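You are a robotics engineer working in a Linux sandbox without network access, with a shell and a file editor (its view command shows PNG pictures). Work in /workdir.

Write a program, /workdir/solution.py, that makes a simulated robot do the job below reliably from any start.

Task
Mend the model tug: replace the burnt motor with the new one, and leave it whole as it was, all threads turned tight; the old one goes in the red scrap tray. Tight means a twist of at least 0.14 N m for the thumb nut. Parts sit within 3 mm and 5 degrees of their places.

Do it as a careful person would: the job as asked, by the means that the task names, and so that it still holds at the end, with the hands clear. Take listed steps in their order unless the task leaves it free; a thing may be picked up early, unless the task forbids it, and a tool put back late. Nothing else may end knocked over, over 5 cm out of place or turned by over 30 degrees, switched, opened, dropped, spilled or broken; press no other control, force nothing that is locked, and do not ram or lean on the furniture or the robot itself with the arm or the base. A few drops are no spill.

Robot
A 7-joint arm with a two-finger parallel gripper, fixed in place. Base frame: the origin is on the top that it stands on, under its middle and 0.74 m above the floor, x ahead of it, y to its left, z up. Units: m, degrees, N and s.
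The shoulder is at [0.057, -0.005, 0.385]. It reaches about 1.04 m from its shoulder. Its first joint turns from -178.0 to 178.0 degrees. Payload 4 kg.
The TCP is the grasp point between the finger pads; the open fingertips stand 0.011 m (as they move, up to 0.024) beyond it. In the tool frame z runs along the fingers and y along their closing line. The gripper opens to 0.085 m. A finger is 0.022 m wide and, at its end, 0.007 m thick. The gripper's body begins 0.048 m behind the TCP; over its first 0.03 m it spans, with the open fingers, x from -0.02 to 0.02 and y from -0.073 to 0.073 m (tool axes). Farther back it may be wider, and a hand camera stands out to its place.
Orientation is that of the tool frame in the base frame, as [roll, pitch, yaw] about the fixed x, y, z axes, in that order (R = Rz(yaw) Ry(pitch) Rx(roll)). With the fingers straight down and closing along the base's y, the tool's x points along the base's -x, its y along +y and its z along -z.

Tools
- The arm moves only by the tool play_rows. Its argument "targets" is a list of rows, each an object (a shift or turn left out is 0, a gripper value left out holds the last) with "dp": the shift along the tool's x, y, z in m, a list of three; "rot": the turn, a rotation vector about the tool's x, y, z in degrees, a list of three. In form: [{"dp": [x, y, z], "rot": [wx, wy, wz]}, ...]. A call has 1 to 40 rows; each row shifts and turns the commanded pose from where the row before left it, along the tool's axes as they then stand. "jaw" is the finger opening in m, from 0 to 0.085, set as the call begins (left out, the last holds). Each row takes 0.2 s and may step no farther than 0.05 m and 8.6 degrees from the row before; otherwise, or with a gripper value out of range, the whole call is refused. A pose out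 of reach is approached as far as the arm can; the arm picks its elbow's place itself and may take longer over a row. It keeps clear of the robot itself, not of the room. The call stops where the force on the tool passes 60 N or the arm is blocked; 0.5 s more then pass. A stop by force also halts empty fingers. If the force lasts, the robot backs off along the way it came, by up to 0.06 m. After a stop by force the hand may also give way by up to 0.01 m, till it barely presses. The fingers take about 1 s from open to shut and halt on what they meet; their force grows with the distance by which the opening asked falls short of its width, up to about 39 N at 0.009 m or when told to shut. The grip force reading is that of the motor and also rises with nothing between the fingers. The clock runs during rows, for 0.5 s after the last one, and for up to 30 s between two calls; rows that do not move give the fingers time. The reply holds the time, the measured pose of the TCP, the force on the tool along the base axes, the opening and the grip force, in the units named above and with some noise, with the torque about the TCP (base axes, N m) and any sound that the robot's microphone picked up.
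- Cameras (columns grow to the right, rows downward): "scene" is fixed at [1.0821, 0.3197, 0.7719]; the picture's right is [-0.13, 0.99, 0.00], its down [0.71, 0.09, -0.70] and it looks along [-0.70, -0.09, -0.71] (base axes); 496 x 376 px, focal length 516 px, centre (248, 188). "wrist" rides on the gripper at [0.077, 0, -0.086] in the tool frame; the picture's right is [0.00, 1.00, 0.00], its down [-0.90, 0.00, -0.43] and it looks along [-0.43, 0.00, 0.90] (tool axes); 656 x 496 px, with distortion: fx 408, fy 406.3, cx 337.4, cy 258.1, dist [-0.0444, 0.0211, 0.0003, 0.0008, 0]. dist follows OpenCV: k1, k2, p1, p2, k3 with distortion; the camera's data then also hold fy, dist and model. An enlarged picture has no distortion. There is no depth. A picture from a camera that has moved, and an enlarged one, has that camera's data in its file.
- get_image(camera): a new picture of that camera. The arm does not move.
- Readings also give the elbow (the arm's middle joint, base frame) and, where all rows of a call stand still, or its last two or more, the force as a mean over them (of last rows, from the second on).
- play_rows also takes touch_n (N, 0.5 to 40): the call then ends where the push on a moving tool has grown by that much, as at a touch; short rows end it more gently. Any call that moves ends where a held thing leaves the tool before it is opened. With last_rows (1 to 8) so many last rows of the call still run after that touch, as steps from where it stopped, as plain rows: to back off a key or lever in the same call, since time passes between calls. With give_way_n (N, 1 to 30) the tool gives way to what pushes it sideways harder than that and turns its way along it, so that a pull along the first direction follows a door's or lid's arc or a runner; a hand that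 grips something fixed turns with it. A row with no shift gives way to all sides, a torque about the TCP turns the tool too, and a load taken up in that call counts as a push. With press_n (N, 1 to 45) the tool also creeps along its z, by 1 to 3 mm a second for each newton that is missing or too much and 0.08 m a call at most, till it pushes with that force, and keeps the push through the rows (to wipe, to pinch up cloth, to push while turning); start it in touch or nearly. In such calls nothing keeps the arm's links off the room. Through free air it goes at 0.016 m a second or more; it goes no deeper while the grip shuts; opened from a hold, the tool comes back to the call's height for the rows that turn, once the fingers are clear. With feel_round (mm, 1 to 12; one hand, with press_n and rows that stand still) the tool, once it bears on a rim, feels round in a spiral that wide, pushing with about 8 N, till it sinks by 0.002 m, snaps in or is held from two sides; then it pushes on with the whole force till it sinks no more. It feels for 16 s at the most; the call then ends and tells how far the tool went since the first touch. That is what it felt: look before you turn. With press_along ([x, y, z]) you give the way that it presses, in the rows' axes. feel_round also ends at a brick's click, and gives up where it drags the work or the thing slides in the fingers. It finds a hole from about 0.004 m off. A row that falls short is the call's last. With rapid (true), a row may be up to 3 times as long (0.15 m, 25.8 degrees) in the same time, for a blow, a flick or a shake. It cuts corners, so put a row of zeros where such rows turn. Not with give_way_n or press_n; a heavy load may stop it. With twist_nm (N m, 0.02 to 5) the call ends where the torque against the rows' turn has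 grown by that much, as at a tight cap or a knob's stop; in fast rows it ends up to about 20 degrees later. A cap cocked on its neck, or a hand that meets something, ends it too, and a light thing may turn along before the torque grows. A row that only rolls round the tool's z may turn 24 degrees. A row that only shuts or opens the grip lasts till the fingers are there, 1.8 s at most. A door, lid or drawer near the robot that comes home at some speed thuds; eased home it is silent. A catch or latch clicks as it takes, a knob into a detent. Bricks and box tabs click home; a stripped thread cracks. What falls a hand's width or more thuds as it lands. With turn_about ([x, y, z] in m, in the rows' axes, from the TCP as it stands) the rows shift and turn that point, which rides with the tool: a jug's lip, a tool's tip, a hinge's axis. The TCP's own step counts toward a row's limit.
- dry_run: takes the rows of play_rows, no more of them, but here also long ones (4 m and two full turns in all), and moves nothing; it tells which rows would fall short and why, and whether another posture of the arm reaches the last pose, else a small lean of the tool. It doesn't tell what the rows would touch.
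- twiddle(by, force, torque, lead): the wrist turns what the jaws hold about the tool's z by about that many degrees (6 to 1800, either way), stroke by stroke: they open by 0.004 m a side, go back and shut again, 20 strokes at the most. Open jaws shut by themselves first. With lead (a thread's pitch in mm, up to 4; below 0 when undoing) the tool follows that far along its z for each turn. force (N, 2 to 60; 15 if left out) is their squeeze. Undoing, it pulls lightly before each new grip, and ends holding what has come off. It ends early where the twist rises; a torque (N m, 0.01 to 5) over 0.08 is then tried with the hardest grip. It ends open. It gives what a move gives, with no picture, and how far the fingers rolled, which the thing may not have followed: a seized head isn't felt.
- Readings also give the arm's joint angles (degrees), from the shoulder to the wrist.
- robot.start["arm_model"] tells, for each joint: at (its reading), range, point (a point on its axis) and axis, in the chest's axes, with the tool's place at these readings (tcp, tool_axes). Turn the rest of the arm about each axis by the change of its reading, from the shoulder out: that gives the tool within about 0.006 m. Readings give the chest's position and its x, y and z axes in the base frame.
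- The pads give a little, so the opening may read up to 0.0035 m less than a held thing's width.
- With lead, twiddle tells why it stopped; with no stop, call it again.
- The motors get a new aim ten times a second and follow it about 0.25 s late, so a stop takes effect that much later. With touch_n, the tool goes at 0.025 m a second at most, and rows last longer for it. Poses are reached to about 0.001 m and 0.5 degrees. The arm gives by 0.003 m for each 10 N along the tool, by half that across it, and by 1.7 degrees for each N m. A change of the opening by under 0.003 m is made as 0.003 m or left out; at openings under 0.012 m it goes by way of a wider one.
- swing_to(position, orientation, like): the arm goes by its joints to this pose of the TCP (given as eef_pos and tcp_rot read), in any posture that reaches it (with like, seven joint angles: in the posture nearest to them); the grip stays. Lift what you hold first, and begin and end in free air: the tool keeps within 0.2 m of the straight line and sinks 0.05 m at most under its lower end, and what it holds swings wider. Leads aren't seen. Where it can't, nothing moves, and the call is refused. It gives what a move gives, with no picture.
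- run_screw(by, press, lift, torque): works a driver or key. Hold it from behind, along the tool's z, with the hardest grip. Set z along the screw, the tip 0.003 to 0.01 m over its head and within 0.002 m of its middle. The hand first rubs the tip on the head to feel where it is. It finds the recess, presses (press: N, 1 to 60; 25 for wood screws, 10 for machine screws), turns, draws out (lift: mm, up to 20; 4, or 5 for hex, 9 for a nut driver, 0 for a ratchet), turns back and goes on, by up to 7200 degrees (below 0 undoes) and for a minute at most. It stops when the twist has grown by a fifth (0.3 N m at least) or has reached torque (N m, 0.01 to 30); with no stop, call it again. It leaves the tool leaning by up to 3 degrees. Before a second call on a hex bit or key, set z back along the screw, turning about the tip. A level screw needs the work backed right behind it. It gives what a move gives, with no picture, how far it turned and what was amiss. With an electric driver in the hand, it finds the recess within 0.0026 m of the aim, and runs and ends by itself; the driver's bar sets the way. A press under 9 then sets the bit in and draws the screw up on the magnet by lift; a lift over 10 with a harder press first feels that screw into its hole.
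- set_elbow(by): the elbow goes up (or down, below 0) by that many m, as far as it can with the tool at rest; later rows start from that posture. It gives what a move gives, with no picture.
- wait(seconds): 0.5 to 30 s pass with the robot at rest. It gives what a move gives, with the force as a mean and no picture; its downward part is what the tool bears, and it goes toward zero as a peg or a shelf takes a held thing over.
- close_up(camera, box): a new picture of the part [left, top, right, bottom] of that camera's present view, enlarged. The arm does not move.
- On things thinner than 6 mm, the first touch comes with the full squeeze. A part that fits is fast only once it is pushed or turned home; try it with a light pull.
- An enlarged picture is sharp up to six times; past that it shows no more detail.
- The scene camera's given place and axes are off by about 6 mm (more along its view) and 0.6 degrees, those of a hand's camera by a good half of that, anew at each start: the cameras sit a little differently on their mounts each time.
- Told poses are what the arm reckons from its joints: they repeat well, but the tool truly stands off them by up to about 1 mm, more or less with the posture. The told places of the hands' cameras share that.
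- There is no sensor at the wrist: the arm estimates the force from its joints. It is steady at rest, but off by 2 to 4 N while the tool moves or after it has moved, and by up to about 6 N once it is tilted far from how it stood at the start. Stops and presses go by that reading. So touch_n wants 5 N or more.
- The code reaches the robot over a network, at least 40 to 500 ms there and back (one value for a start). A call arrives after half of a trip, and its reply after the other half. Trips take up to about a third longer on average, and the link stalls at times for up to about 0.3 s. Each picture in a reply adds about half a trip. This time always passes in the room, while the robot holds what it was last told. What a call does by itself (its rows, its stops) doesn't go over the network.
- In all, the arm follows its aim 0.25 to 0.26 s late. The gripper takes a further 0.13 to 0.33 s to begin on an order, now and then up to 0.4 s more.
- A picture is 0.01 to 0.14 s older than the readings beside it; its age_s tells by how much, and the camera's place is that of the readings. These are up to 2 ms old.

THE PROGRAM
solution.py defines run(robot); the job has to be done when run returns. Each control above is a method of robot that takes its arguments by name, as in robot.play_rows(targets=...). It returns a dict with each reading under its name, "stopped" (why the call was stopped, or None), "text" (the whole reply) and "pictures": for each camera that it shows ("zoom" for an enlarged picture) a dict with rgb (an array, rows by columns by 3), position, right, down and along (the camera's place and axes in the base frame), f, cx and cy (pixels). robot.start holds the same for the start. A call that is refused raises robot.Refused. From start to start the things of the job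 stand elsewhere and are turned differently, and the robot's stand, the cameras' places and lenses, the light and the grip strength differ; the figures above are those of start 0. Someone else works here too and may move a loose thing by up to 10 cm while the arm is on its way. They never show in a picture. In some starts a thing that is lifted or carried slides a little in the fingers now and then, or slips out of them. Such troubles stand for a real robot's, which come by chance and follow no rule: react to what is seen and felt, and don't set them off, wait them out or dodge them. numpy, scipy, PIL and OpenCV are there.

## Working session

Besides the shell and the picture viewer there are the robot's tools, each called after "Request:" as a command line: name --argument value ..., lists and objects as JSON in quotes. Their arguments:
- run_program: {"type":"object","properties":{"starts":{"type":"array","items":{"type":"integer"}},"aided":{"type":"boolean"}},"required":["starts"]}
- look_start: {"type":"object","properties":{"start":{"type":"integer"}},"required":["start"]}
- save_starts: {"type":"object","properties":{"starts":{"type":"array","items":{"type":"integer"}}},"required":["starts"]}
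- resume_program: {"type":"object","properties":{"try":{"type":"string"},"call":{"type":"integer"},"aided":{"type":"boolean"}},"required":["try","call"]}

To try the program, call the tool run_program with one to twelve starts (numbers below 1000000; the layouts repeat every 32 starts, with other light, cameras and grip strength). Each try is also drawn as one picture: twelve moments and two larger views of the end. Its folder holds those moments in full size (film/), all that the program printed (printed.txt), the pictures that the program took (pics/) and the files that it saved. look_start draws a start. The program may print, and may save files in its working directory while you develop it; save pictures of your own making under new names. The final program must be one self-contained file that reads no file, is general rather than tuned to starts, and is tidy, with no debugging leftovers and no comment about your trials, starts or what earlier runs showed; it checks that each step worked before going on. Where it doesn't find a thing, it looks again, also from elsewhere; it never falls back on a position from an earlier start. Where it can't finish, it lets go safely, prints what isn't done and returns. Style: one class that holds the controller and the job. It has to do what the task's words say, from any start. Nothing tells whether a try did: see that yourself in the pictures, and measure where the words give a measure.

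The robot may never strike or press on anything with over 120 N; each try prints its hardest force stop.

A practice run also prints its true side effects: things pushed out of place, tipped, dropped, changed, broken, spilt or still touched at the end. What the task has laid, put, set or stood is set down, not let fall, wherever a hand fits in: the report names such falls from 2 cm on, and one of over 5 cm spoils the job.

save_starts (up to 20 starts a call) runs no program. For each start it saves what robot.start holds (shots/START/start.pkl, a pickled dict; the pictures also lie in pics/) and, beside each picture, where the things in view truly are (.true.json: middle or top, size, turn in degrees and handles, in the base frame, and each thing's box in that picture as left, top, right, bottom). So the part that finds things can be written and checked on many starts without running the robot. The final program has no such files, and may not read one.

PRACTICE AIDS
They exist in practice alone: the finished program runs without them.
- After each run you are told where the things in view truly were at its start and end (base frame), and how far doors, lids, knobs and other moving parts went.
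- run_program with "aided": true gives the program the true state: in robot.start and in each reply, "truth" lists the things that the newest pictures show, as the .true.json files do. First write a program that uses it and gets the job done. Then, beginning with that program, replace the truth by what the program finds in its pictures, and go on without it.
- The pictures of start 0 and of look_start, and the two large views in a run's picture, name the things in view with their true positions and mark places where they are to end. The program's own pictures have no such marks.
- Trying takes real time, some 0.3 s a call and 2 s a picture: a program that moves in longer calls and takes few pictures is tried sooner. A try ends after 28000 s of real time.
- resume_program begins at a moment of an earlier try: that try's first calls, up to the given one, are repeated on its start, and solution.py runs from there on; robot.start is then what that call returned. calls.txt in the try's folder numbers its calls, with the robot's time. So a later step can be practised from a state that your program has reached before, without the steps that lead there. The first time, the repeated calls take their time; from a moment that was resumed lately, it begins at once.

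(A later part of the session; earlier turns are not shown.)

```bash
cd /workdir && cat src/f_robot.py | sed -n 420,802p
```

```text
    def take_up(self, name):
        self.load = {other: inverse(self.tool) @ self.world.pop(other) for other in self.group(name)}
        self.held, self.width = name, self.opening

    def let_go(self, opening):
        self.world, self.held, self.load = self.things(), None, {}
        self.set_jaw(min(opening, 0.085))

    # ------------------------------------------------------------ the nuts

    def over_nut(self, name, height, yaw):
        """The tool's pose for turning a nut that stands so high on its stud.

        The light hull creeps along with the fingers, so they aim a little towards where it first stood.
        """
        x, y, z = self.seat_of(name)[:3, 3]
        back = np.clip((self.board @ SEATS[name][1])[:2, 3] - (x, y), -0.4 * MM, 0.4 * MM)
        return pose(*back + (x, y), z + height - 2 * MM + tip_reach(NUT_WIDTH), roll=180, yaw=yaw)

    def see_nut(self, name):
        """Measures the hull anew, and how far up its stud a nut stands."""
        view = self.look()
        self.follow("hull", view)
        score, at = best(refit([view], name, raised(self.seat_of(name), z * MM), self.world, (0.2, 0.2, 2, 0, 0, 0))
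                         for z in (0, 2, 4, 6))
        if score < SURE:
            self.lose(name)
            raise InterruptedError(f"the {name} is not on its stud")
        self.world[name] = at
        return at[2, 3] - self.seat_of(name)[2, 3]

    def straddle_nut(self, name):
        """Brings the open fingers down round a nut; returns how far up its stud it stands."""
        self.unwind()
        yaw = bearing(self.seat_of(name)[:3, 3] - SHOULDER) + np.clip(self.roll_now(), -120, 120)
        self.travel(self.over_nut(name, 0.035, yaw), NUT_OPENING)
        height = self.see_nut(name)
        self.align(self.over_nut(name, 0.035, yaw), 1)
        if self.lower(self.over_nut(name, height, yaw), (10, 10)) > 2 * MM:
            raise InterruptedError(f"the fingers met something beside the {name}")
        return height

    def grip_nut(self, name, height, joint, press):
        """Winds the open hand to an angle of the last joint, shuts it on a nut and bears down with press (N).

        Returns the nut's height, as reckoned from the turns so far unless the picture tells otherwise.
        """
        self.roll(self.joint - joint)
        seen = self.see_nut(name)
        height = np.clip(height, seen - 0.7 * MM, seen + 0.7 * MM)
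        self.align(self.over_nut(name, height, twist(self.aim)), 2)
        self.set_jaw(0.0)
        if abs(self.opening - NUT_WIDTH) > 2.5 * MM:
            self.set_jaw(NUT_OPENING)
            raise InterruptedError(f"the fingers did not close on the {name}")
        if press:
            self.move([raised(self.aim, -0.3 * MM * press)])
        return height

    def release_nut(self, press):
        if press:
            self.move([raised(self.aim, 0.3 * MM * press)], jaw=NUT_OPENING)
        self.set_jaw(NUT_OPENING)

    def unscrew(self, name):
        """Turns a nut off its stud and ends holding it."""
        height = self.straddle_nut(name)
        height = height if height > MM else 0.0
        for _ in range(14):
            press = 10 if height < 0.5 * MM else 0
            height = self.grip_nut(name, height, -STROKE / 2, press) + STROKE / 360 * PITCH
            self.roll(-STROKE, PITCH)
            self.world[name] = raised(self.seat_of(name), min(height, THREAD))
            if height > THREAD + 0.1 * MM:
                start = self.tool
                self.take_up(name)
                if not self.lift(UP * 0.008, 0.5 * MM, 7):
                    return
                self.lower(start, (10,))
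                self.let_go(NUT_OPENING)
            self.release_nut(press)
        raise RuntimeError(f"the {name} does not come off")

    def screw_on(self, name):
        """Sets a nut on its stud and runs it down till it is nearly home."""
        self.bring(name, "seat")
        height = self.straddle_nut(name)
        height = THREAD if height > THREAD - MM else height
        for _ in range(11):
            if height < 0.5 * MM:
                return
            height = self.grip_nut(name, height, STROKE / 2, 5)
            angle = np.clip(45 * ((height - 0.2 * MM) / PITCH * 8 // 1), 0, STROKE)
            self.roll(angle, PITCH)
            height -= angle / 360 * PITCH
            self.release_nut(5)
        self.bring(name, "aside")
        raise InterruptedError(f"the {name} does not take the thread")

    def tighten_nuts(self):
        """Tightens the nuts by turns till one is found tight already, since the clamp rocks on the motor."""
        for visit, name in enumerate(["aft nut", "fore nut"] * 4):
            if self.tighten(name) < 90 and visit > 1:
                return
        raise RuntimeError("the nuts don't stay tight")

    def tighten(self, name):
        """Turns a nut in small steps till its corners prise the fingers apart; returns the angle.

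        Against the full grip that takes some 0.3 N m, once the fingers lie on the nut's narrowest width.
        """
        height = self.straddle_nut(name)
        for stroke in range(4):
            self.grip_nut(name, height, STROKE / 2, 10)
            openings = [self.opening]
            for angle in range(13, STROKE, 13):
                self.roll(13, PITCH)
                openings.append(self.opening)
                low = np.flatnonzero(np.less(openings, min(openings) + 0.2 * MM))[-1]
                bedded = max(openings[:low + 1]) - openings[low] > 0.6 * MM
                if self.opening - openings[low] > (0.6 if bedded else 1.2) * MM:
                    self.release_nut(10)
                    return stroke * STROKE + angle
            self.release_nut(10)
        raise RuntimeError(f"the {name} turns without getting tight")

    # ------------------------------------------------------------ knowing where things are

    def things(self):
        return self.world | {name: self.tool @ at for name, at in self.load.items()}

    def riders(self, name):
        """The things that stand on the hull or the deckhouse, and so move along with it."""
        things, (length, beam, low, high) = self.things(), DECKS.get(name, (0, 0, 0, 0))
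        aboard = {other: (inverse(things[name]) @ things[other])[:3, 3]
                  for other in (self.load if name == self.held else self.world)}
        return [other for other, (x, y, z) in aboard.items() if abs(x) < length and abs(y) < beam and low < z < high]

    def group(self, name):
        """A thing and its riders, with their poses in its frame."""
        things = self.things()
        return {other: inverse(things[name]) @ things[other] for other in [name] + self.riders(name)}

    def relocate(self, name, at):
        self.world.update({other: at @ place for other, place in self.group(name).items()})

    def lose(self, name):
        group = self.group(name)
        self.missing[name] = (self.world[name], group)
        for other in group:
            del self.world[other]

    def look(self, camera="wrist"):
        view = develop(self.note(self.robot.get_image(camera=camera))["pictures"][camera], self.tool)
        if camera == "wrist":
            view.at = view.told @ self.mount
            fingers = hand_shapes(round(self.opening / MM))[0]
            view.screens = [(fingers, self.tool, 1.5 * MM), (ROBOT_STAND, np.eye(4), 0)]
        return view

    def look_at(self, point, away, joint):
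        """A view of a point from about so far away, with the last joint near an angle."""
        self.unwind()
        yaw = bearing(point - SHOULDER)
        tools = np.array([pose(*point, 0, tilt, yaw) @ pose(roll=180, yaw=joint + more) @ pose(z=-away - back)
                          for tilt, more, back in product(range(-30, 51, 10), range(-180, 180, 30), (0, 0.04, 0.08))])
        shapes = blockers(self.world, None) + [(ROBOT_STAND, np.eye(4), 0.015)]
        blind = [any(hidden(point[None], carry(tool, HAND_CAMERA), *placed)[0] for placed in shapes) for tool in tools]
        costs = (strain(tools, 55) + 0.4 * abs(wrap(last_joint(tools) - joint)) + 80 * np.array(blind)
                 + 500 * np.linalg.norm(tools[:, :3, 3] - point, axis=1))
        for index in np.argsort(costs)[:40]:
            if self.has_room([(hand_shapes(85)[1], tools[index])], self.world, 0.015) and self.reaches([tools[index]]):
                with suppress(InterruptedError):
                    self.travel(tools[index], 0.085)
                break
        return self.look()

    def follow(self, name, view):
        """Measures anew a thing that should be about where it was."""
        score, at = track(view, name, self.world[name], self.things())
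        if score < SURE:
            self.lose(name)
            raise InterruptedError(f"the {name} is not where it was")
        self.relocate(name, at)

    def follow_load(self, view):
        score, at = track_held(view, self.held, self.tool @ self.load[self.held], self.things())
        if score > SURE - 0.05:
            self.load = {other: inverse(self.tool) @ at @ place for other, place in self.group(self.held).items()}
        return score > SURE - 0.05

    def find_missing(self):
        for _ in range(12):
            if not self.missing:
                return
            self.locate(next(iter(self.missing)))
        raise RuntimeError("things keep going astray")

    def locate(self, name):
        """Seeks a thing where it last was, then farther and farther off, and makes sure of it from two sides."""
        last, group = self.missing[name]
        size = np.linalg.norm(PARTS[name].form.high)
        for joint in (0, 130, -130):
            unseen, mistakes = self.hiding_places(last), []
            while len(unseen):
                view = self.look_at(unseen[0], 0.2, joint)
                shapes = [(form, at, 0.008) for form, at, _ in blockers(self.world, name) + view.screens]
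                unseen = unseen[1:][~unblocked(view, unseen[1:], shapes, 60)]
                score, guess = best(found for found in self.sightings([view], name, (BOARD, self.board), last)
                                    if all(distance(found[1], wrong) > 0.015 for wrong in mistakes))
                if score < SURE - 0.05:
                    continue
                mistakes.append(guess)
                views = [self.look_at(guess[:3, 3], 0.06 + size, joint + turn) for turn in (50, -50)]
                area = PARTS[name].form, guess
                found = self.sightings(views, name, area, guess) + self.sightings(views[::-1], name, area)
                score, at = shake(views, name, *best(found), self.world)
                if score > SURE + 0.05:
                    at = right_way_round(views, name, at, self.world)
                    del self.missing[name]
                    self.world.update({other: at @ place for other, place in (group | {name: np.eye(4)}).items()})
                    return self.review(views, name)
        raise RuntimeError(f"the {name} is nowhere to be seen")

    def hiding_places(self, last):
        """Free points on and round the board, beginning with the one where a thing last was."""
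        points = carry(self.board, SEARCH_GRID)
        for placed in [(ROBOT_STAND, np.eye(4))] + [(PARTS[name].form, at) for name, at in self.world.items()]:
            points = points[clearance(points, *placed) > 0.008]
        first = at_height(last, np.clip(last[2, 3], 0.02, 0.08))[:3, 3]
        return np.r_[[first], points[np.argsort(np.linalg.norm(points - first, axis=1))]]

    def sightings(self, views, name, area, near=None):
        """Where a thing may be in some views: anywhere, fallen from a pose, or on its seat."""
        found = seek(views, name, self.world, area)
        if near is not None and PARTS[name].pinches:
            found.append(fallen(views, name, near, self.world))
        found = [(score, at) for score, at in found if not buried(name, at, self.fixtures)]
        if name in SEATS and SEATS[name][0] in self.world and self.seat_is_free(name):
            found.append(refit(views, name, self.seat_of(name), self.world, IN_PLACE))
        return found

    def seat_is_free(self, name):
        return all(distance(at, self.seat_of(name)) > 0.004 for at in self.world.values())

    def review(self, views, found):
        """Checks the other things that some views should show."""
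        for name in list(self.world):
            if name in self.world and name != found:
                view = max(views, key=lambda view: in_sight(view, name, self.world))
                if in_sight(view, name, self.world) > 0.5:
                    score, at = track(view, name, self.world[name], self.world)
                    if score < SURE - 0.05:
                        self.lose(name)
                    elif distance(at, self.world[name]) > 2 * MM:
                        self.relocate(name, at)

    # ------------------------------------------------------------ moving

    def note(self, reply):
        if "eef_pos" in reply:
            self.reply = reply
            self.tool = pose(*reply["eef_pos"], *reply["tcp_rot"])
            self.opening, self.joint = reply["opening"], reply["joint angles"][6]
        return reply

    def play(self, rows, end, **options):
        """Plays rows that lead to a pose; tells whether a touch or twist that was watched for ended them."""
        for first in range(0, len(rows), 40):
            reply = self.note(self.robot.play_rows(targets=rows[first:first + 40], **options))
            stop, short = reply["stopped"], any(key.startswith("out of reach") for key in reply)
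            if stop or short:
                break
        astray = distance(self.tool, end) > 0.008 or turn_between(self.tool, end) > 5
        if astray and not (stop or short):
            self.swing(self.tool, reply["joint angles"])
        self.aim = self.tool if stop or short or astray else end
        self.cramped |= astray and not stop
        if self.held and (self.opening < self.width - 0.004 or "left the tool" in (stop or "")):
            name = self.held
            self.let_go(self.width + 0.016)
            self.lose(name)
            self.note(self.robot.wait(seconds=1.5))
            raise InterruptedError(f"the {name} slipped out of the fingers")
        if stop and options.keys() & {"touch_n", "twist_nm"}:
            return True
        if stop or astray:
            raise InterruptedError(stop or "the arm did not get there")
        return False

    def move(self, path, step=0.035, **options):
        return self.play(rows_along(self.aim, path, step, 8.0), path[-1], **options)

    def roll_now(self):
        """The tool's roll as last_joint reckons it, on the side to which the last joint is wound."""
        return self.joint + wrap(last_joint(self.tool) - self.joint)

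    def roll(self, angle, pitch=0.0, **options):
        """Turns the tool about its axis, following a thread of this pitch."""
        count, sink = int(abs(angle) / 24) + 1, pitch * angle / 360
        return self.play([{"dp": [0, 0, float(sink / count)], "rot": [0, 0, float(angle / count)]}] * count,
                         self.aim @ pose(z=sink, yaw=angle), **options)

    def set_jaw(self, opening):
        self.play([{}], self.aim, jaw=float(opening))

    def travel(self, target, opening=None):
        """Goes straight up, across no higher than it takes to clear everything, and straight down.

        The fingers are set to the opening only once they are clear.
        """
        jaw = {} if opening is None else {"jaw": float(opening)}
        turn = abs(last_joint(target) - self.joint) + turn_between(self.aim, target) / 4
        way = between(self.aim, target, self.joint, int(max(distance(self.aim, target) / 0.03, turn / 15)) + 1)
        shapes = [(hand_shapes(round(width / MM))[1], np.eye(4)) for width in (self.opening, *jaw.values())]
        shapes += [(PARTS[name].form, at) for name, at in self.load.items()]
        level = max(self.aim[2, 3], target[2, 3], 0.2 * bool(self.missing))
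        for tool in way:
            level = next((z for z in np.arange(level, 0.28, 0.005) if self.has_room(
                [(form, at_height(tool, z) @ at) for form, at in shapes], self.world, 0.012)), level)
        if level > self.aim[2, 3] + MM:
            self.move([at_height(self.aim, level)])
        for stage in np.array_split(way, min(len(way), 1 + int(lean(inverse(self.aim) @ target) / 25))):
            self.move([at_height(tool, level) for tool in stage], **jaw)
            if lean(self.aim) < 155 or self.reply["elbow"][2] < 0.5:
                self.note(self.robot.set_elbow(by=0.3))
        if jaw and abs(self.opening - opening) > 0.003:
            self.set_jaw(opening)
        if level > target[2, 3] + MM:
            self.move([target])

    def swing(self, target, like):
        """Goes to a pose by the joints, into a posture like some angles; tells whether there was a way."""
        turn = Rotation.from_matrix(target[:3, :3]).as_euler("xyz", degrees=True)
        with suppress(self.robot.Refused):
            self.note(self.robot.swing_to(position=target[:3, 3].tolist(), orientation=turn.tolist(), like=like))
            self.aim = self.tool
            return True
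        return False

    def unwind(self):
        """Swings the arm into its plain posture, high over the tug, if it is cramped or its wrist has turned over."""
        if self.cramped or abs(self.reply["joint angles"][4]) > 100:
            with suppress(InterruptedError):
                self.move([at_height(self.aim, 0.4)])
            self.cramped = False
            heading = float(bearing(self.board[:3, 3] - SHOULDER))
            ahead = pose(*SHOULDER, yaw=heading)
            for tilt, yaw in product((0, 30, 55), (0, 60, -60)):
                home = ahead @ pose(0.44 + 0.0027 * tilt, 0, 0.015, 0, -tilt) @ pose(roll=180, yaw=yaw)
                if self.swing(home, [heading, 20, 0, 100, 0, 60 - tilt, yaw]):
                    return

    def align(self, target, times=3):
        """Steers by the measured pose till the tool stands at a target close by."""
        for _ in range(times):
            miss = target[:3, 3] - self.tool[:3, 3]
            if np.linalg.norm(miss * (1, 1, 0.5)) < 0.4 * MM and turn_between(target, self.tool) < 0.4:
                return
            self.aim = self.tool
            self.move([target], 0.01)

    def lower(self, target, forces, beyond=0.0, way=UP):
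        """Sinks by feel as deep as a target, or a little beyond, pushing with each force in turn.

        It goes against the way out; returns how far is left.
        """
        def left():
            return (self.tool - target)[:3, 3] @ way

        for force in forces:
            end = shifted(self.aim, -way * (left() + beyond))
            if left() < 1.2 * MM or not self.move([end], 0.003 if beyond else 0.005, touch_n=force):
                break
        return left()

    def lift(self, shift, step, force):
        """Draws the held thing out; tells whether it is held back."""
        return self.move([shifted(self.aim, shift)], step, touch_n=force)


def run(robot):
    TugMender(robot).run()
```

```bash
cd /workdir && cat src/e_planning.py; cat dev/debug.py
```

```text
# ---------------------------------------------------------------- planning

SHOULDER = np.array([0.06, 0.0, 0.385])
WRIST_BEHIND_TCP = 0.3095
HAND_CAMERA = np.array([0.077, 0.0, -0.086])
ROBOT_STAND = shape([prism(circle(115, corners=16), 0, 63), box(-115, 124, -130, 225, 62, 105),
                     prism(circle(70, 60, 0, 8), 105, 450), prism(circle(45, -45, 165, 8), 105, 700)], 12)
# The repair board that the tug stands on, the table, and the room that the hand leaves to the leaflet.
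BOARD = shape([box(-380, 380, -210, 150, 0, 10)], 50)
TABLE = shape([box(-900, 900, -900, 900, -50, 0)], 100)
LEAFLET = shape([prism([(160, 0), (420, 0), (420, 275), (352, 275)], -300, 360, at=ALONG_X)], 30)
CELL = 0.01
CELLS = np.array([[(x * CELL, y * CELL, MAT_TOP) for x in range(-36, 37)] for y in range(-24, 25)])
SEARCH_GRID = np.array([(x * CELL, y * CELL, 0.02) for x in range(-45, 46, 5) for y in range(-25, 16, 5)])
SLANTS = np.array([pose(pitch=tilt) for tilt in np.unique(np.outer((1, -1), (0, 8, 16, 24, 32, 39, 45, 51, 58, 64)))])


def twist(tools):
    """Heading of tools that point more or less down."""
    return np.degrees(np.arctan2(tools[..., 1, 0] + tools[..., 0, 1], tools[..., 0, 0] - tools[..., 1, 1]))


def wrist(tools):
    return tools[..., :3, 3] - WRIST_BEHIND_TCP * tools[..., :3, 2] - SHOULDER


def last_joint(tools):
    """About the angle at which the arm's last joint stands for these tool poses."""
    return wrap(twist(tools) - bearing(wrist(tools)))


def strain(tools, steepest):
    """Cost of tool poses, in degrees of tilt; infinite where the arm can't get there or lift the hand from there."""
    tilt = np.degrees(np.arccos(np.clip(-tools[..., 2, 2], -1, 1)))
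    place, roll = wrist(tools), abs(last_joint(tools))
    far, near = (np.linalg.norm(np.maximum(place, (-1, -1, low)), axis=-1) for low in (-1, 0))
    cost = (tilt + 2 * np.maximum(tilt - 46, 0) + 0.1 * roll + np.maximum(roll - 150, 0)
            + 500 * (np.maximum(0.28 - near, 0) + np.maximum(far - 0.69, 0)))
    return np.where((tilt <= steepest) & (near > 0.25) & (far < 0.72), cost, np.inf)


def lowest_tip(tools, width):
    """Height of the lowest corner of the fingertips."""
    return (tools[..., 2, 3] + tip_reach(width) * tools[..., 2, 2] - 0.011 * abs(tools[..., 2, 0])
            - (width / 2 + 0.0073) * abs(tools[..., 2, 1]))


def between(start, target, joint, count):
    """Poses on the way round the arm's foot to a target; the last joint, now at joint, stays in its range."""
    joint = joint + wrap(last_joint(start) - joint)
    turn = last_joint(target) - joint + wrap(bearing(wrist(target)) - bearing(wrist(start)))
    a, b = shifted(start, -SHOULDER), shifted(target, -SHOULDER)
    swing = wrap(bearing(b[:3, 3]) - bearing(a[:3, 3]))
    way = []
    for share in np.arange(1, count + 1) / count:
        mixed = (1 - share) * pose(yaw=swing * share) @ a + share * pose(yaw=swing * (share - 1)) @ b
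        at = leant(-UP, unit(mixed[:3, 2])) @ pose(roll=180, yaw=twist(start) + turn * share)
        way.append(shifted(at, SHOULDER + mixed[:3, 3]))
    return way


def alike(tools, other):
    return (abs(tools - other) < (0.3, 0.3, 0.3, 0.01)).all((-2, -1))


def rows_along(start, path, step, turn):
    """Rows that lead through some poses, in steps of at most so many metres and degrees."""
    rows = []
    for target in path:
        change = inverse(start) @ target
        shift, spin = change[:3, 3], Rotation.from_matrix(change[:3, :3]).as_rotvec()
        count = int(max(np.linalg.norm(shift) / step, np.degrees(np.linalg.norm(spin)) / turn)) + 1
        rows += [{"dp": Rotation.from_rotvec(-spin * k / count).apply(shift / count).tolist(),
                  "rot": np.degrees(spin / count).tolist()} for k in range(count)]
        start = target
    return rows


def grips_for(name, at):
    """All ways to pinch a thing where it lies, each with the tool's pose in the thing's frame."""
    thing, floor, grips = PARTS[name], height_range(name, at)[0], []
    signs = (1,) if thing.twins is ROUND else (1, -1)
    for (axis, width, centre, bites, cost), twin, sign in product(thing.pinches, thing.twins, signs):
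        across, middle = sign * (at @ twin)[:3, axis], carry(at @ twin, np.multiply(centre, MM))
        if abs(across[2]) > 0.75:
            continue
        down = unit(across * across[2] - UP)
        upright = np.eye(4)
        upright[:3] = np.c_[np.cross(across, down), across, down, middle]
        for slanted, bite, aside in product(upright @ SLANTS, bites, (0, 5, -5)):
            tool = shifted(slanted, slanted[:3, :3] @ (aside * MM, 0, bite * MM - tip_reach(width * MM)))
            spared = max(0.0, floor + 1.3 * MM - lowest_tip(tool, width * MM))
            left, off_centre = bite + spared * tool[2, 2] / MM, abs(aside + spared * tool[2, 0] / MM)
            if left > -1 and off_centre < 10:
                grips.append(SimpleNamespace(at=inverse(at) @ raised(tool, spared), twin=twin, width=width * MM,
                                             cost=cost + 3 * (bites[0] - left) + off_centre))
    return grips


def placing_costs(name, poses, grips, tools, rolls, seated):
    """For each pose and grip: the cost of setting a thing down so, and how far the fingers keep it off the ground."""
    floors = np.array([[height_range(name, at)[0]] for at in poses])
    drops = np.maximum(floors + 1.2 * MM - lowest_tip(tools, np.array([grip.width for grip in grips])), 0)
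    costs = 4000 * drops + strain(tools, 30 if seated else 66) + 0.1 * abs(last_joint(tools) - rolls)
    return np.where(drops < (0.002 if seated else 0.006), costs, np.inf), drops


def presses_for(name, at):
    """Tool poses at which the lowest edge of the shut fingertips bears on top of a thing, the easiest first."""
    form = PARTS[name].form
    tops = carry(at, form.skin)[form.outward @ at[2, :3] > 0.7]
    tops = tops[tops[:, 2] > tops[:, 2].max(initial=0) - 4 * MM]
    tools, costs = [], []
    for top, tilt, yaw in product(tops[::1 + len(tops) // 40], (0, 15, 30, 45), range(0, 360, 30)):
        tools.append(pose(*top, 0, tilt, yaw) @ pose(roll=180) @ pose(-0.011 * (tilt > 0), 0, -tip_reach(0)))
        costs.append(strain(tools[-1], 66) + 4000 * np.linalg.norm((top - at[:3, 3])[:2]))
    return [tools[index] for index in np.argsort(costs) if np.isfinite(costs[index])]


def mat_in_view(view, points):
    """Tells which points are seen to be bare mat."""
    pixels = project(view, points)
    inside = in_frame(view, pixels, 4)
    u, v = np.round(pixels[inside]).astype(int).T
    inside[inside] = tint_likeness(view, view.rgb[v, u])[0] > 0.5
    return inside


def footprint(name, at, origin, size):
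    """Mask of the board's cells that a thing covers; origin is the cell of the board's origin."""
    mask = np.zeros(size, np.uint8)
    cells = carry(at, PARTS[name].form.outer)[:, :2] / CELL + origin
    return cv2.fillConvexPoly(mask, cv2.convexHull(np.round(cells).astype(np.int32)), 1)


def free_spots(name, at, ways, world, board, bare):
    """Places on the bare mat for a thing to lie in some ways, clear of all else: (cost, pose)."""
    def want_of_room(blocked, wanted):
        room = CELL * cv2.distanceTransform((blocked == 0).astype(np.uint8), cv2.DIST_L2, 5)
        return np.where(blocked, 1e6, 1000 * np.maximum(wanted - room, 0))

    crowding = want_of_room(~bare, 0.025) + sum(
        want_of_room(footprint(other, inverse(board) @ place, -CELLS[0, 0, :2] / CELL, bare.shape),
                     0.05 if other == "hull" else 0.065) for other, place in world.items())
    points = carry(board, CELLS)
    trouble = (100 * np.linalg.norm(points[..., :2] - at[:2, 3], axis=-1)
               + 500 * np.maximum(abs(np.linalg.norm((points - SHOULDER)[..., :2], axis=-1) - 0.48) - 0.15, 0))
    spots = []
    for way in ways:
        costs = trouble + cv2.dilate(crowding, footprint(name, way, (9, 9), (19, 19)))
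        for _ in range(4):
            cost, _, cell, _ = cv2.minMaxLoc(costs)
            cv2.circle(costs, cell, 8, 1e6, -1)
            if cost < 1e6:
                place = resting(PARTS[name].form, board @ shifted(way, CELLS[cell[1], cell[0]]), MAT_TOP)
                askance = abs(wrap(bearing(place[:3, 0]) - bearing(place[:3, 3] - SHOULDER)))
                spots.append((cost + 3 * tipped(name, way) + 0.12 * askance * (PARTS[name].twins is not ROUND), place))
    return spots


# ======== DEV ONLY ========
import pickle, time, traceback, warnings; warnings.filterwarnings("ignore", "Gimbal")
np.set_printoptions(precision=1, suppress=True, linewidth=200)
_F = open('detail.txt', 'w'); _LOG = []; _S = {}
def det(*a): print('%6.1f' % _S['m'].reply['t'], *a, file=_F, flush=True)
def _rel(at):
    m = _S['m']; b = np.eye(4) if m.board is None else m.board
    if at is None: return None
    d = inverse(b) @ at
    return '(%.1f %.1f %.1f|%.1f %.1f %.1f)' % (*d[:3, 3] * 1000, *Rotation.from_matrix(d[:3, :3]).as_euler('xyz', degrees=True))
def _fmt(x):
    if isinstance(x, np.ndarray) and x.shape == (4, 4): return _rel(x)
    if isinstance(x, SimpleNamespace): return 'grip w%.0f c%.0f' % (x.width * 1000, getattr(x, 'cost', 0)) if hasattr(x, 'width') else '#%d' % x.n if hasattr(x, 'n') else '.'
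    if isinstance(x, (float, np.floating)): return '%.4g' % x
    if isinstance(x, (tuple, list)): return '[' + ' '.join(str(_fmt(y)) for y in x[:4]) + ']'
    if isinstance(x, dict): return ''
    return x
_NAMES = {'tug deckhouse': ('deckhouse', (0, 0, -0.0045)), 'thumb nut': ('nut', (0, 0, 0)), 'blue motor clamp': ('clamp', (0, 0, 0)), 'new motor': ('new motor', (0.0055, 0, 0)), 'burnt motor': ('burnt motor', (0.0055, 0, 0)), 'tug hull': ('hull', (0, 0, -0.062))}
def _wrap(owner, name, extra=None):
    f = owner[name] if isinstance(owner, dict) else getattr(owner, name)
    def g(*a, **k):
        t = time.process_time(); b = a if isinstance(owner, dict) else a[1:]
        if name == 'track' and _S.get('in'): return f(*a, **k)
        _S['in'] = name == 'seek'
        try: r = f(*a, **k); _S['in'] = False
        except BaseException as e:
            det(name, *map(_fmt, b), '!!', repr(e)[:150]); raise
        t = time.process_time() - t
        det(name, *map(_fmt, b), '->', _fmt(sorted(r, key=lambda g: -g[0])[:3] if name == 'seek' else r), extra(_S['m']) if extra else '', 'cpu%.0f' % t if t > 1.5 else ''); return r
    if isinstance(owner, dict): owner[name] = g
    else: setattr(owner, name, g)
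_look = TugMender.look
def _look2(m, camera='wrist'):
    r = m.note(m.robot.get_image(camera=camera)); real = m.robot
    m.robot = SimpleNamespace(get_image=lambda camera: r)
    try: v = _look(m, camera)
    finally: m.robot = real
    p = dict(r['pictures'][camera]); p['rgb'] = cv2.imencode('.png', p['rgb'])[1]; v.n = len(_LOG)
    _LOG.append(dict(tag='%.0f' % m.reply['t'], pic=p, p=m.tool[:3, 3], R=m.tool[:3, :3], o=m.opening, truth=r.get('truth'), things=m.things(), mount=m.mount, board=m.board, held=m.held))
    return v
TugMender.look = _look2
_note = TugMender.note
def _note2(m, r):
    _S['m'] = m; _note(m, r)
    if r.get('sound'): det('SOUND', r['sound'])
    if r.get('stopped') and 'as much as was asked' not in r['stopped']: det('STOP', r['stopped'][:120])
    if 'out of reach, approached as far as the arm can' in r: det('SHORT', r['out of reach, approached as far as the arm can'])
    return r
TugMender.note = _note2
_play = TugMender.play
def _play2(m, rows, end, **o):
    j = m.reply['joint angles']
    try: return _play(m, rows, end, **o)
    except InterruptedError as e:
        if 'get there' in str(e): det('ASTRAY', _rel(m.tool), 'wanted', _rel(end), 'rows', len(rows), j, m.reply['joint angles'], m.reply['text'][:300].replace('\n', ' '))
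        raise
TugMender.play = _play2
_roll = TugMender.roll
def _roll2(m, angle, *a, **k):
    r = _roll(m, angle, *a, **k)
    if angle == 13: _S.setdefault('seq', []).append('%.1f:%.2f' % (m.opening * 1000, m.reply['moment'][2]))
    return r
TugMender.roll = _roll2
for n in ('track', 'track_held', 'seek', 'find_tug', 'calibrate'): _wrap(globals(), n)
for n in ('plan', 'pick', 'put', 'see_nut', 'unscrew', 'locate', 'bring', 'lift', 'take_up', 'drag', 'plan_drag', 'swing'): _wrap(TugMender, n)
_wrap(TugMender, 'lower', lambda m: str(m.reply['wrist_force']))
_wrap(TugMender, 'tighten', lambda m: ' '.join(_S.pop('seq', [])))
_wrap(TugMender, 'travel', lambda m: 'j3 %.0f j5 %.0f j6 %.0f j7 %.0f pred %.0f' % (*[m.reply['joint angles'][k] for k in (2,4,5,6)], last_joint(m.tool)))
_reach = TugMender.reaches
def _reach2(m, tools):
    r = _reach(m, tools)
    if not r: det('unreachable', _fmt(tools))
    return r
TugMender.reaches = _reach2
def run(robot):
    m = TugMender(robot)
    try: (scenario(m) if 'scenario' in globals() else m.run())
    except Exception: traceback.print_exc(limit=-4)
    finally: pickle.dump(_LOG, open('log.pkl', 'wb')); print('t', m.reply['t'], 'pics', len(_LOG))
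```

```bash
cd /workdir && ls runs/046_start276 && head -60 runs/046_start276/detail.txt | cut -c1-420; echo; cat runs/046_start276/printed.txt | head -20; echo; head -60 runs/046_start276/calls.txt | cut -c1-250
```

```text
calls.txt
detail.txt
film
film.png
log.pkl
pics
printed.txt
solution.py
   0.0 find_tug #0 -> [0.7542 (85.0 502.8 0.0|0.0 0.0 90.0)]  cpu3
   7.8 SHORT row 7 (row 7: the arm would meet the robot's body; short by 0.007 m and 2.0 degrees)
   7.8 ASTRAY (-68.3 179.4 411.4|180.0 0.1 43.3) wanted (0.0 0.0 411.4|180.0 0.0 0.0) rows 13 [133.7, 15.0, -0.1, 87.9, 0.0, 77.0, 46.1] [147.8, 30.0, 64.3, 80.6, -26.8, 86.0, 48.5] t: 7.8 eef_pos: [-0.0944, 0.4345, 0.4114] tcp_rot: [-180.0, 0.1, 133.3] wrist_force: [1.4, -0.1, 0.0] moment: [-0.04, 0.12, -0.09] opening: 0.0852 grip_force: 0.1 joint angles: [147.8, 30.0, 64.3, 80.6, -26.8, 86.0, 48.5] elbow: [-0.1171,
   7.8 travel (0.0 0.0 320.0|180.0 0.0 0.0) 0.085 !! InterruptedError('the arm did not get there')
   7.8 SAID Trying again: the arm did not get there.
   7.8 find_tug #1 -> [0.7594 (0.3 -0.2 0.0|0.0 0.0 -0.1)]  cpu2
  11.7 swing (-63.7 3.1 400.0|180.0 0.0 -2.8) [87.14 20 0 100] -> False  
  11.7 swing (-63.7 3.1 400.0|180.0 0.0 57.2) [87.14 20 0 100] -> False  
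  11.7 swing (-63.7 3.1 400.0|180.0 0.0 -62.8) [87.14 20 0 100] -> False  
  11.7 swing (17.2 -0.8 400.0|180.0 -30.0 -2.8) [87.14 20 0 100] -> False  
  11.7 swing (17.2 -0.8 400.0|153.4 -14.5 60.6) [87.14 20 0 100] -> False  
  11.7 swing (17.2 -0.8 400.0|-153.4 -14.5 -66.2) [87.14 20 0 100] -> False  
  11.7 swing (84.7 -4.1 400.0|180.0 -55.0 -2.8) [87.14 20 0 100] -> False  
  11.7 swing (84.7 -4.1 400.0|129.0 -24.2 68.9) [87.14 20 0 100] -> False  
  11.7 swing (84.7 -4.1 400.0|-129.0 -24.2 -74.5) [87.14 20 0 100] -> False  
  16.9 SHORT row 3 (row 3: the arm would meet the robot's body; short by 0.027 m and 6.0 degrees)
  16.9 ASTRAY (-42.6 132.8 399.8|-179.9 0.0 31.0) wanted (0.0 0.0 400.0|180.0 0.0 0.0) rows 7 [148.0, 30.3, 63.7, 82.4, -26.9, 83.9, 48.7] [145.7, 43.6, 87.2, 80.0, -43.8, 95.4, 56.3] t: 16.9 eef_pos: [-0.0477, 0.4606, 0.3998] tcp_rot: [-179.9, 0.0, 120.9] wrist_force: [1.2, 0.5, 0.0] moment: [-0.23, 0.12, 0.06] opening: 0.0852 grip_force: 0.1 joint angles: [145.7, 43.6, 87.2, 80.0, -43.8, 95.4, 56.3] elbow: [-0.1769
  16.9 travel (0.0 0.0 320.0|180.0 0.0 0.0) 0.085 !! InterruptedError('the arm did not get there')
  16.9 SAID Trying again: the arm did not get there.
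  16.9 find_tug #2 -> [0.7566 (-0.0 -0.1 0.0|0.0 0.0 0.0)]  cpu2
  20.6 swing (-63.7 3.2 400.0|180.0 0.0 -2.9) [87.13 20 0 100] -> False  
  20.6 swing (-63.7 3.2 400.0|180.0 0.0 57.1) [87.13 20 0 100] -> False  
  20.6 swing (-63.7 3.2 400.0|180.0 0.0 -62.9) [87.13 20 0 100] -> False  
  20.6 swing (17.2 -0.9 400.0|180.0 -30.0 -2.9) [87.13 20 0 100] -> False  
  20.6 swing (17.2 -0.9 400.0|153.4 -14.5 60.6) [87.13 20 0 100] -> False  
  20.6 swing (17.2 -0.9 400.0|-153.4 -14.5 -66.3) [87.13 20 0 100] -> False  
  20.6 swing (84.7 -4.2 400.0|180.0 -55.0 -2.9) [87.13 20 0 100] -> False  
  20.6 swing (84.7 -4.2 400.0|129.0 -24.2 68.8) [87.13 20 0 100] -> False  
  20.6 swing (84.7 -4.2 400.0|-129.0 -24.2 -74.5) [87.13 20 0 100] -> False  
  24.6 SHORT row 1 (row 1: the arm would meet the robot's body; short by 0.021 m and 5.0 degrees)
  24.6 ASTRAY (-41.9 132.5 400.2|-179.9 0.0 30.4) wanted (0.0 0.0 400.0|180.0 0.0 0.0) rows 6 [145.8, 43.6, 87.2, 80.0, -43.8, 95.3, 56.3] [145.6, 43.6, 87.2, 79.9, -43.8, 95.4, 55.8] t: 24.6 eef_pos: [-0.0473, 0.4613, 0.4002] tcp_rot: [-179.9, 0.0, 120.4] wrist_force: [0.3, 0.1, 0.1] moment: [-0.12, 0.06, 0.08] opening: 0.0852 grip_force: 0.1 joint angles: [145.6, 43.6, 87.2, 79.9, -43.8, 95.4, 55.8] elbow: [-0.1768
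  24.6 travel (0.0 0.0 320.0|180.0 0.0 0.0) 0.085 !! InterruptedError('the arm did not get there')
  24.6 SAID Trying again: the arm did not get there.
  24.6 find_tug #3 -> [0.7586 (0.2 -0.2 0.0|0.0 0.0 -0.0)]  cpu2
  28.4 swing (-63.8 3.2 400.0|180.0 0.0 -2.8) [87.11 20 0 100] -> False  
  28.4 swing (-63.8 3.2 400.0|180.0 0.0 57.2) [87.11 20 0 100] -> False  
  28.4 swing (-63.8 3.2 400.0|-180.0 0.0 -62.8) [87.11 20 0 100] -> False  
  28.4 swing (17.1 -0.8 400.0|180.0 -30.0 -2.8) [87.11 20 0 100] -> False  
  28.4 swing (17.1 -0.8 400.0|153.4 -14.5 60.6) [87.11 20 0 100] -> False  
  28.4 swing (17.1 -0.8 400.0|-153.4 -14.5 -66.3) [87.11 20 0 100] -> False  
  28.4 swing (84.5 -4.2 400.0|180.0 -55.0 -2.8) [87.11 20 0 100] -> False  
  28.4 swing (84.5 -4.2 400.0|129.0 -24.2 68.8) [87.11 20 0 100] -> False  
  28.4 swing (84.5 -4.2 400.0|-129.0 -24.2 -74.5) [87.11 20 0 100] -> False  
  32.4 SHORT row 1 (row 1: the arm would meet the robot's body; short by 0.021 m and 5.0 degrees)
  32.4 ASTRAY (-42.3 131.1 400.0|-179.9 0.0 30.6) wanted (0.0 0.0 400.0|180.0 0.0 0.0) rows 6 [145.6, 43.7, 87.2, 79.9, -43.8, 95.4, 55.9] [145.5, 43.6, 87.1, 80.0, -43.8, 95.3, 56.0] t: 32.4 eef_pos: [-0.0458, 0.4611, 0.4] tcp_rot: [-179.9, 0.0, 120.5] wrist_force: [1.3, -0.1, 0.2] moment: [-0.04, 0.24, 0.1] opening: 0.0852 grip_force: 0.1 joint angles: [145.5, 43.6, 87.1, 80.0, -43.8, 95.3, 56.0] elbow: [-0.1761, 0
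  32.4 travel (0.0 0.0 320.0|180.0 0.0 0.0) 0.085 !! InterruptedError('the arm did not get there')
  32.4 SAID Trying again: the arm did not get there.

Traceback (most recent call last):
  File "solution.py", line 1921, in run
    try: (scenario(m) if 'scenario' in globals() else m.run())
          ~~~~~~~~^^^
  File "solution.py", line 1945, in scenario
    m.insist(m.survey,4); m.insist(lambda:m.move_deckhouse('aside'),4)
    ~~~~~~~~^^^^^^^^^^^^
  File "solution.py", line 1110, in insist
    raise RuntimeError("the same step failed too often")
RuntimeError: the same step failed too often
t 32.4 pics 4

1 0.2 s get_image
2 7.8 s play_rows
3 8.1 s get_image
4 11.7 s play_rows
5 16.9 s play_rows
6 17.3 s get_image
7 20.6 s play_rows
8 24.6 s play_rows
9 24.9 s get_image
10 28.4 s play_rows
11 32.4 s play_rows
```

```bash
cd /workdir && head -50 runs/046_start307/detail.txt | cut -c1-420; echo; cat runs/046_start307/printed.txt | head -20; cat dev/sc_slips.py
```

```text
   0.0 find_tug #0 -> [0.7511 (166.2 519.8 0.0|0.0 0.0 89.3)]  cpu3
   7.4 STOP stopped in row 1: the arm was blocked (upper arm on something outside); the commanded pose is now the measured one
   7.4 travel (0.0 0.0 320.0|180.0 0.0 0.0) 0.085 !! InterruptedError('stopped in row 1: the arm was blocked (upper arm on something outside); the commanded pose is now the measured one')
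   7.4 SAID Trying again: stopped in row 1: the arm was blocked (upper arm on something outside); the commanded pose is now the measured one.
   7.4 find_tug #1 -> [0.7488 (-0.0 -0.0 0.0|0.0 0.0 0.0)]  cpu2
  11.2 SHORT row 6 (row 6: the arm would meet the robot's body; short by 0.019 m and 4.0 degrees)
  11.2 ASTRAY (-53.5 243.6 410.1|-179.9 -1.0 55.8) wanted (0.0 0.0 410.7|180.0 0.0 -0.0) rows 14 [166.0, 34.6, 76.8, 81.9, -35.2, 88.8, 87.8] [145.9, 41.6, 81.9, 75.9, -42.3, 95.1, 73.8] t: 11.2 eef_pos: [-0.078, 0.4693, 0.4101] tcp_rot: [-179.9, -1.0, 145.1] wrist_force: [-0.5, -0.8, -0.1] moment: [0.33, -0.07, -0.07] opening: 0.085 grip_force: 0.1 joint angles: [145.9, 41.6, 81.9, 75.9, -42.3, 95.1, 73.8] elbow: [-
  11.2 travel (0.0 0.0 320.0|180.0 0.0 0.0) 0.085 !! InterruptedError('the arm did not get there')
  11.2 SAID Trying again: the arm did not get there.
  11.2 find_tug #2 -> [0.7462 (0.3 0.2 0.0|0.0 0.0 -0.0)]  cpu2
  14.3 swing (-89.2 17.0 400.0|180.0 0.0 -10.8) [78.48 20 0 100] -> False  
  14.3 swing (-89.2 17.0 400.0|180.0 0.0 49.2) [78.48 20 0 100] -> False  
  14.3 swing (-89.2 17.0 400.0|180.0 0.0 -70.8) [78.48 20 0 100] -> False  
  14.3 swing (-9.6 1.8 400.0|180.0 -30.0 -10.8) [78.48 20 0 100] -> False  
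  14.3 swing (-9.6 1.8 400.0|153.4 -14.5 52.7) [78.48 20 0 100] -> False  
  14.3 swing (-9.6 1.8 400.0|-153.4 -14.5 -74.2) [78.48 20 0 100] -> False  
  14.3 swing (56.7 -10.8 400.0|180.0 -55.0 -10.8) [78.48 20 0 100] -> False  
  14.3 swing (56.7 -10.8 400.0|129.0 -24.2 60.9) [78.48 20 0 100] -> False  
  14.3 swing (56.7 -10.8 400.0|-129.0 -24.2 -82.5) [78.48 20 0 100] -> False  
  15.4 SHORT row 1 (row 1: the arm would meet the robot's body; short by 0.025 m and 6.0 degrees)
  15.4 ASTRAY (-53.8 241.7 400.6|-179.9 -1.0 55.4) wanted (0.0 -0.0 400.0|180.0 0.0 -0.0) rows 9 [146.2, 41.9, 81.5, 77.4, -42.5, 93.6, 74.2] [146.0, 41.9, 81.5, 77.5, -42.4, 93.5, 74.0] t: 15.4 eef_pos: [-0.0763, 0.4695, 0.4006] tcp_rot: [-179.9, -1.0, 144.7] wrist_force: [-1.5, -0.5, 0.9] moment: [0.12, -0.32, -0.12] opening: 0.085 grip_force: 0.1 joint angles: [146.0, 41.9, 81.5, 77.5, -42.4, 93.5, 74.0] elbow: [-
  15.4 travel (0.0 -0.0 320.0|180.0 0.0 0.0) 0.085 !! InterruptedError('the arm did not get there')
  15.4 SAID Trying again: the arm did not get there.
  15.4 find_tug #3 -> [0.7505 (0.4 0.2 0.0|0.0 0.0 -0.0)]  cpu2
  18.6 swing (-89.5 17.0 400.0|180.0 0.0 -10.7) [78.5 20 0 100] -> False  
  18.6 swing (-89.5 17.0 400.0|180.0 0.0 49.3) [78.5 20 0 100] -> False  
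  18.6 swing (-89.5 17.0 400.0|180.0 0.0 -70.7) [78.5 20 0 100] -> False  
  18.6 swing (-9.9 1.9 400.0|180.0 -30.0 -10.7) [78.5 20 0 100] -> False  
  18.6 swing (-9.9 1.9 400.0|153.4 -14.5 52.7) [78.5 20 0 100] -> False  
  18.6 swing (-9.9 1.9 400.0|-153.4 -14.5 -74.2) [78.5 20 0 100] -> False  
  18.6 swing (56.4 -10.7 400.0|180.0 -55.0 -10.7) [78.5 20 0 100] -> False  
  18.6 swing (56.4 -10.7 400.0|129.0 -24.2 61.0) [78.5 20 0 100] -> False  
  18.6 swing (56.4 -10.7 400.0|-129.0 -24.2 -82.4) [78.5 20 0 100] -> False  
  19.9 SHORT row 1 (row 1: the arm would meet the robot's body; short by 0.025 m and 6.0 degrees)
  19.9 ASTRAY (-52.9 239.5 399.7|-179.9 -1.0 54.6) wanted (-0.0 0.0 400.0|180.0 0.0 0.0) rows 9 [146.0, 41.9, 81.4, 77.6, -42.5, 93.4, 74.0] [145.6, 42.0, 81.4, 77.4, -42.6, 93.5, 73.4] t: 19.9 eef_pos: [-0.0743, 0.4708, 0.3997] tcp_rot: [-179.9, -1.0, 143.8] wrist_force: [-1.2, -0.5, -0.2] moment: [0.0, -0.17, -0.07] opening: 0.085 grip_force: 0.0 joint angles: [145.6, 42.0, 81.4, 77.4, -42.6, 93.5, 73.4] elbow: [-0
  19.9 travel (-0.0 0.0 320.0|180.0 0.0 0.0) 0.085 !! InterruptedError('the arm did not get there')
  19.9 SAID Trying again: the arm did not get there.

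Traceback (most recent call last):
  File "solution.py", line 1921, in run
    try: (scenario(m) if 'scenario' in globals() else m.run())
          ~~~~~~~~^^^
  File "solution.py", line 1945, in scenario
    m.insist(m.survey,4); m.insist(lambda:m.move_deckhouse('aside'),4)
    ~~~~~~~~^^^^^^^^^^^^
  File "solution.py", line 1110, in insist
    raise RuntimeError("the same step failed too often")
RuntimeError: the same step failed too often
t 19.9 pics 4
def scenario(m):
    """two rounds of the small parts, with the jaws opened at a random moment of about half of the carries"""
    rng=np.random.default_rng(int(abs(sum(m.robot.start['joint angles']))*10)+SEED)
    state={}; put=m.put; move=m.move
    def put2(name,parent,place):
        if state.pop('due',False): state['armed']=rng.uniform(-0.8,1.1)
        return put(name,parent,place)
    def drop(path,step):
        det('DROP',m.held,_rel(m.things()[m.held])); state['dropped']=True
        m.held_=m.held; move(path or [m.aim],step,jaw=min(0.085,m.width+0.012)); m.robot.wait(seconds=0.5); m.set_jaw(0.0)
    def move2(path,step=0.035,**o):
        if 'armed' in state and m.held:
            if state['armed']<-0.4: del state['armed']; drop([],step)
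            elif len(path)>1:
                k=int(max(0,state.pop('armed'))*len(path))
                if k: move(path[:k],step)
                drop(path[k:k+1],step)
        return move(path,step,**o)
    m.put,m.move=put2,move2
    global print; real=print; print=lambda *a,**k: real(*a,**k) if 'file' in k else det('SAID',*a)
    try:
        m.insist(m.survey,4); m.insist(lambda:m.move_deckhouse('aside'),4)
        back=[('new motor','seat'),('clamp','seat'),('fore nut','seat'),('aft nut','seat')]; out=[('fore nut','aside'),('aft nut','aside'),('clamp','aside')]
        for name,where in out+[('burnt motor','tray')]+back+out+[('new motor','aside')]+back:
            state.clear(); state['due']=rng.random()<CHANCE; t=m.reply['t']
            try: m.insist(lambda:m.bring(name,where),4)
            except RuntimeError as e: real('FAIL',name,where,e,'dropped' in state); break
            if 'dropped' in state: real('%s>%s %.0fs;'%(name[:5],where,m.reply['t']-t),end=' ')
        m.stand_clear()
    finally: print=real
SEED=0; CHANCE=0.5
```

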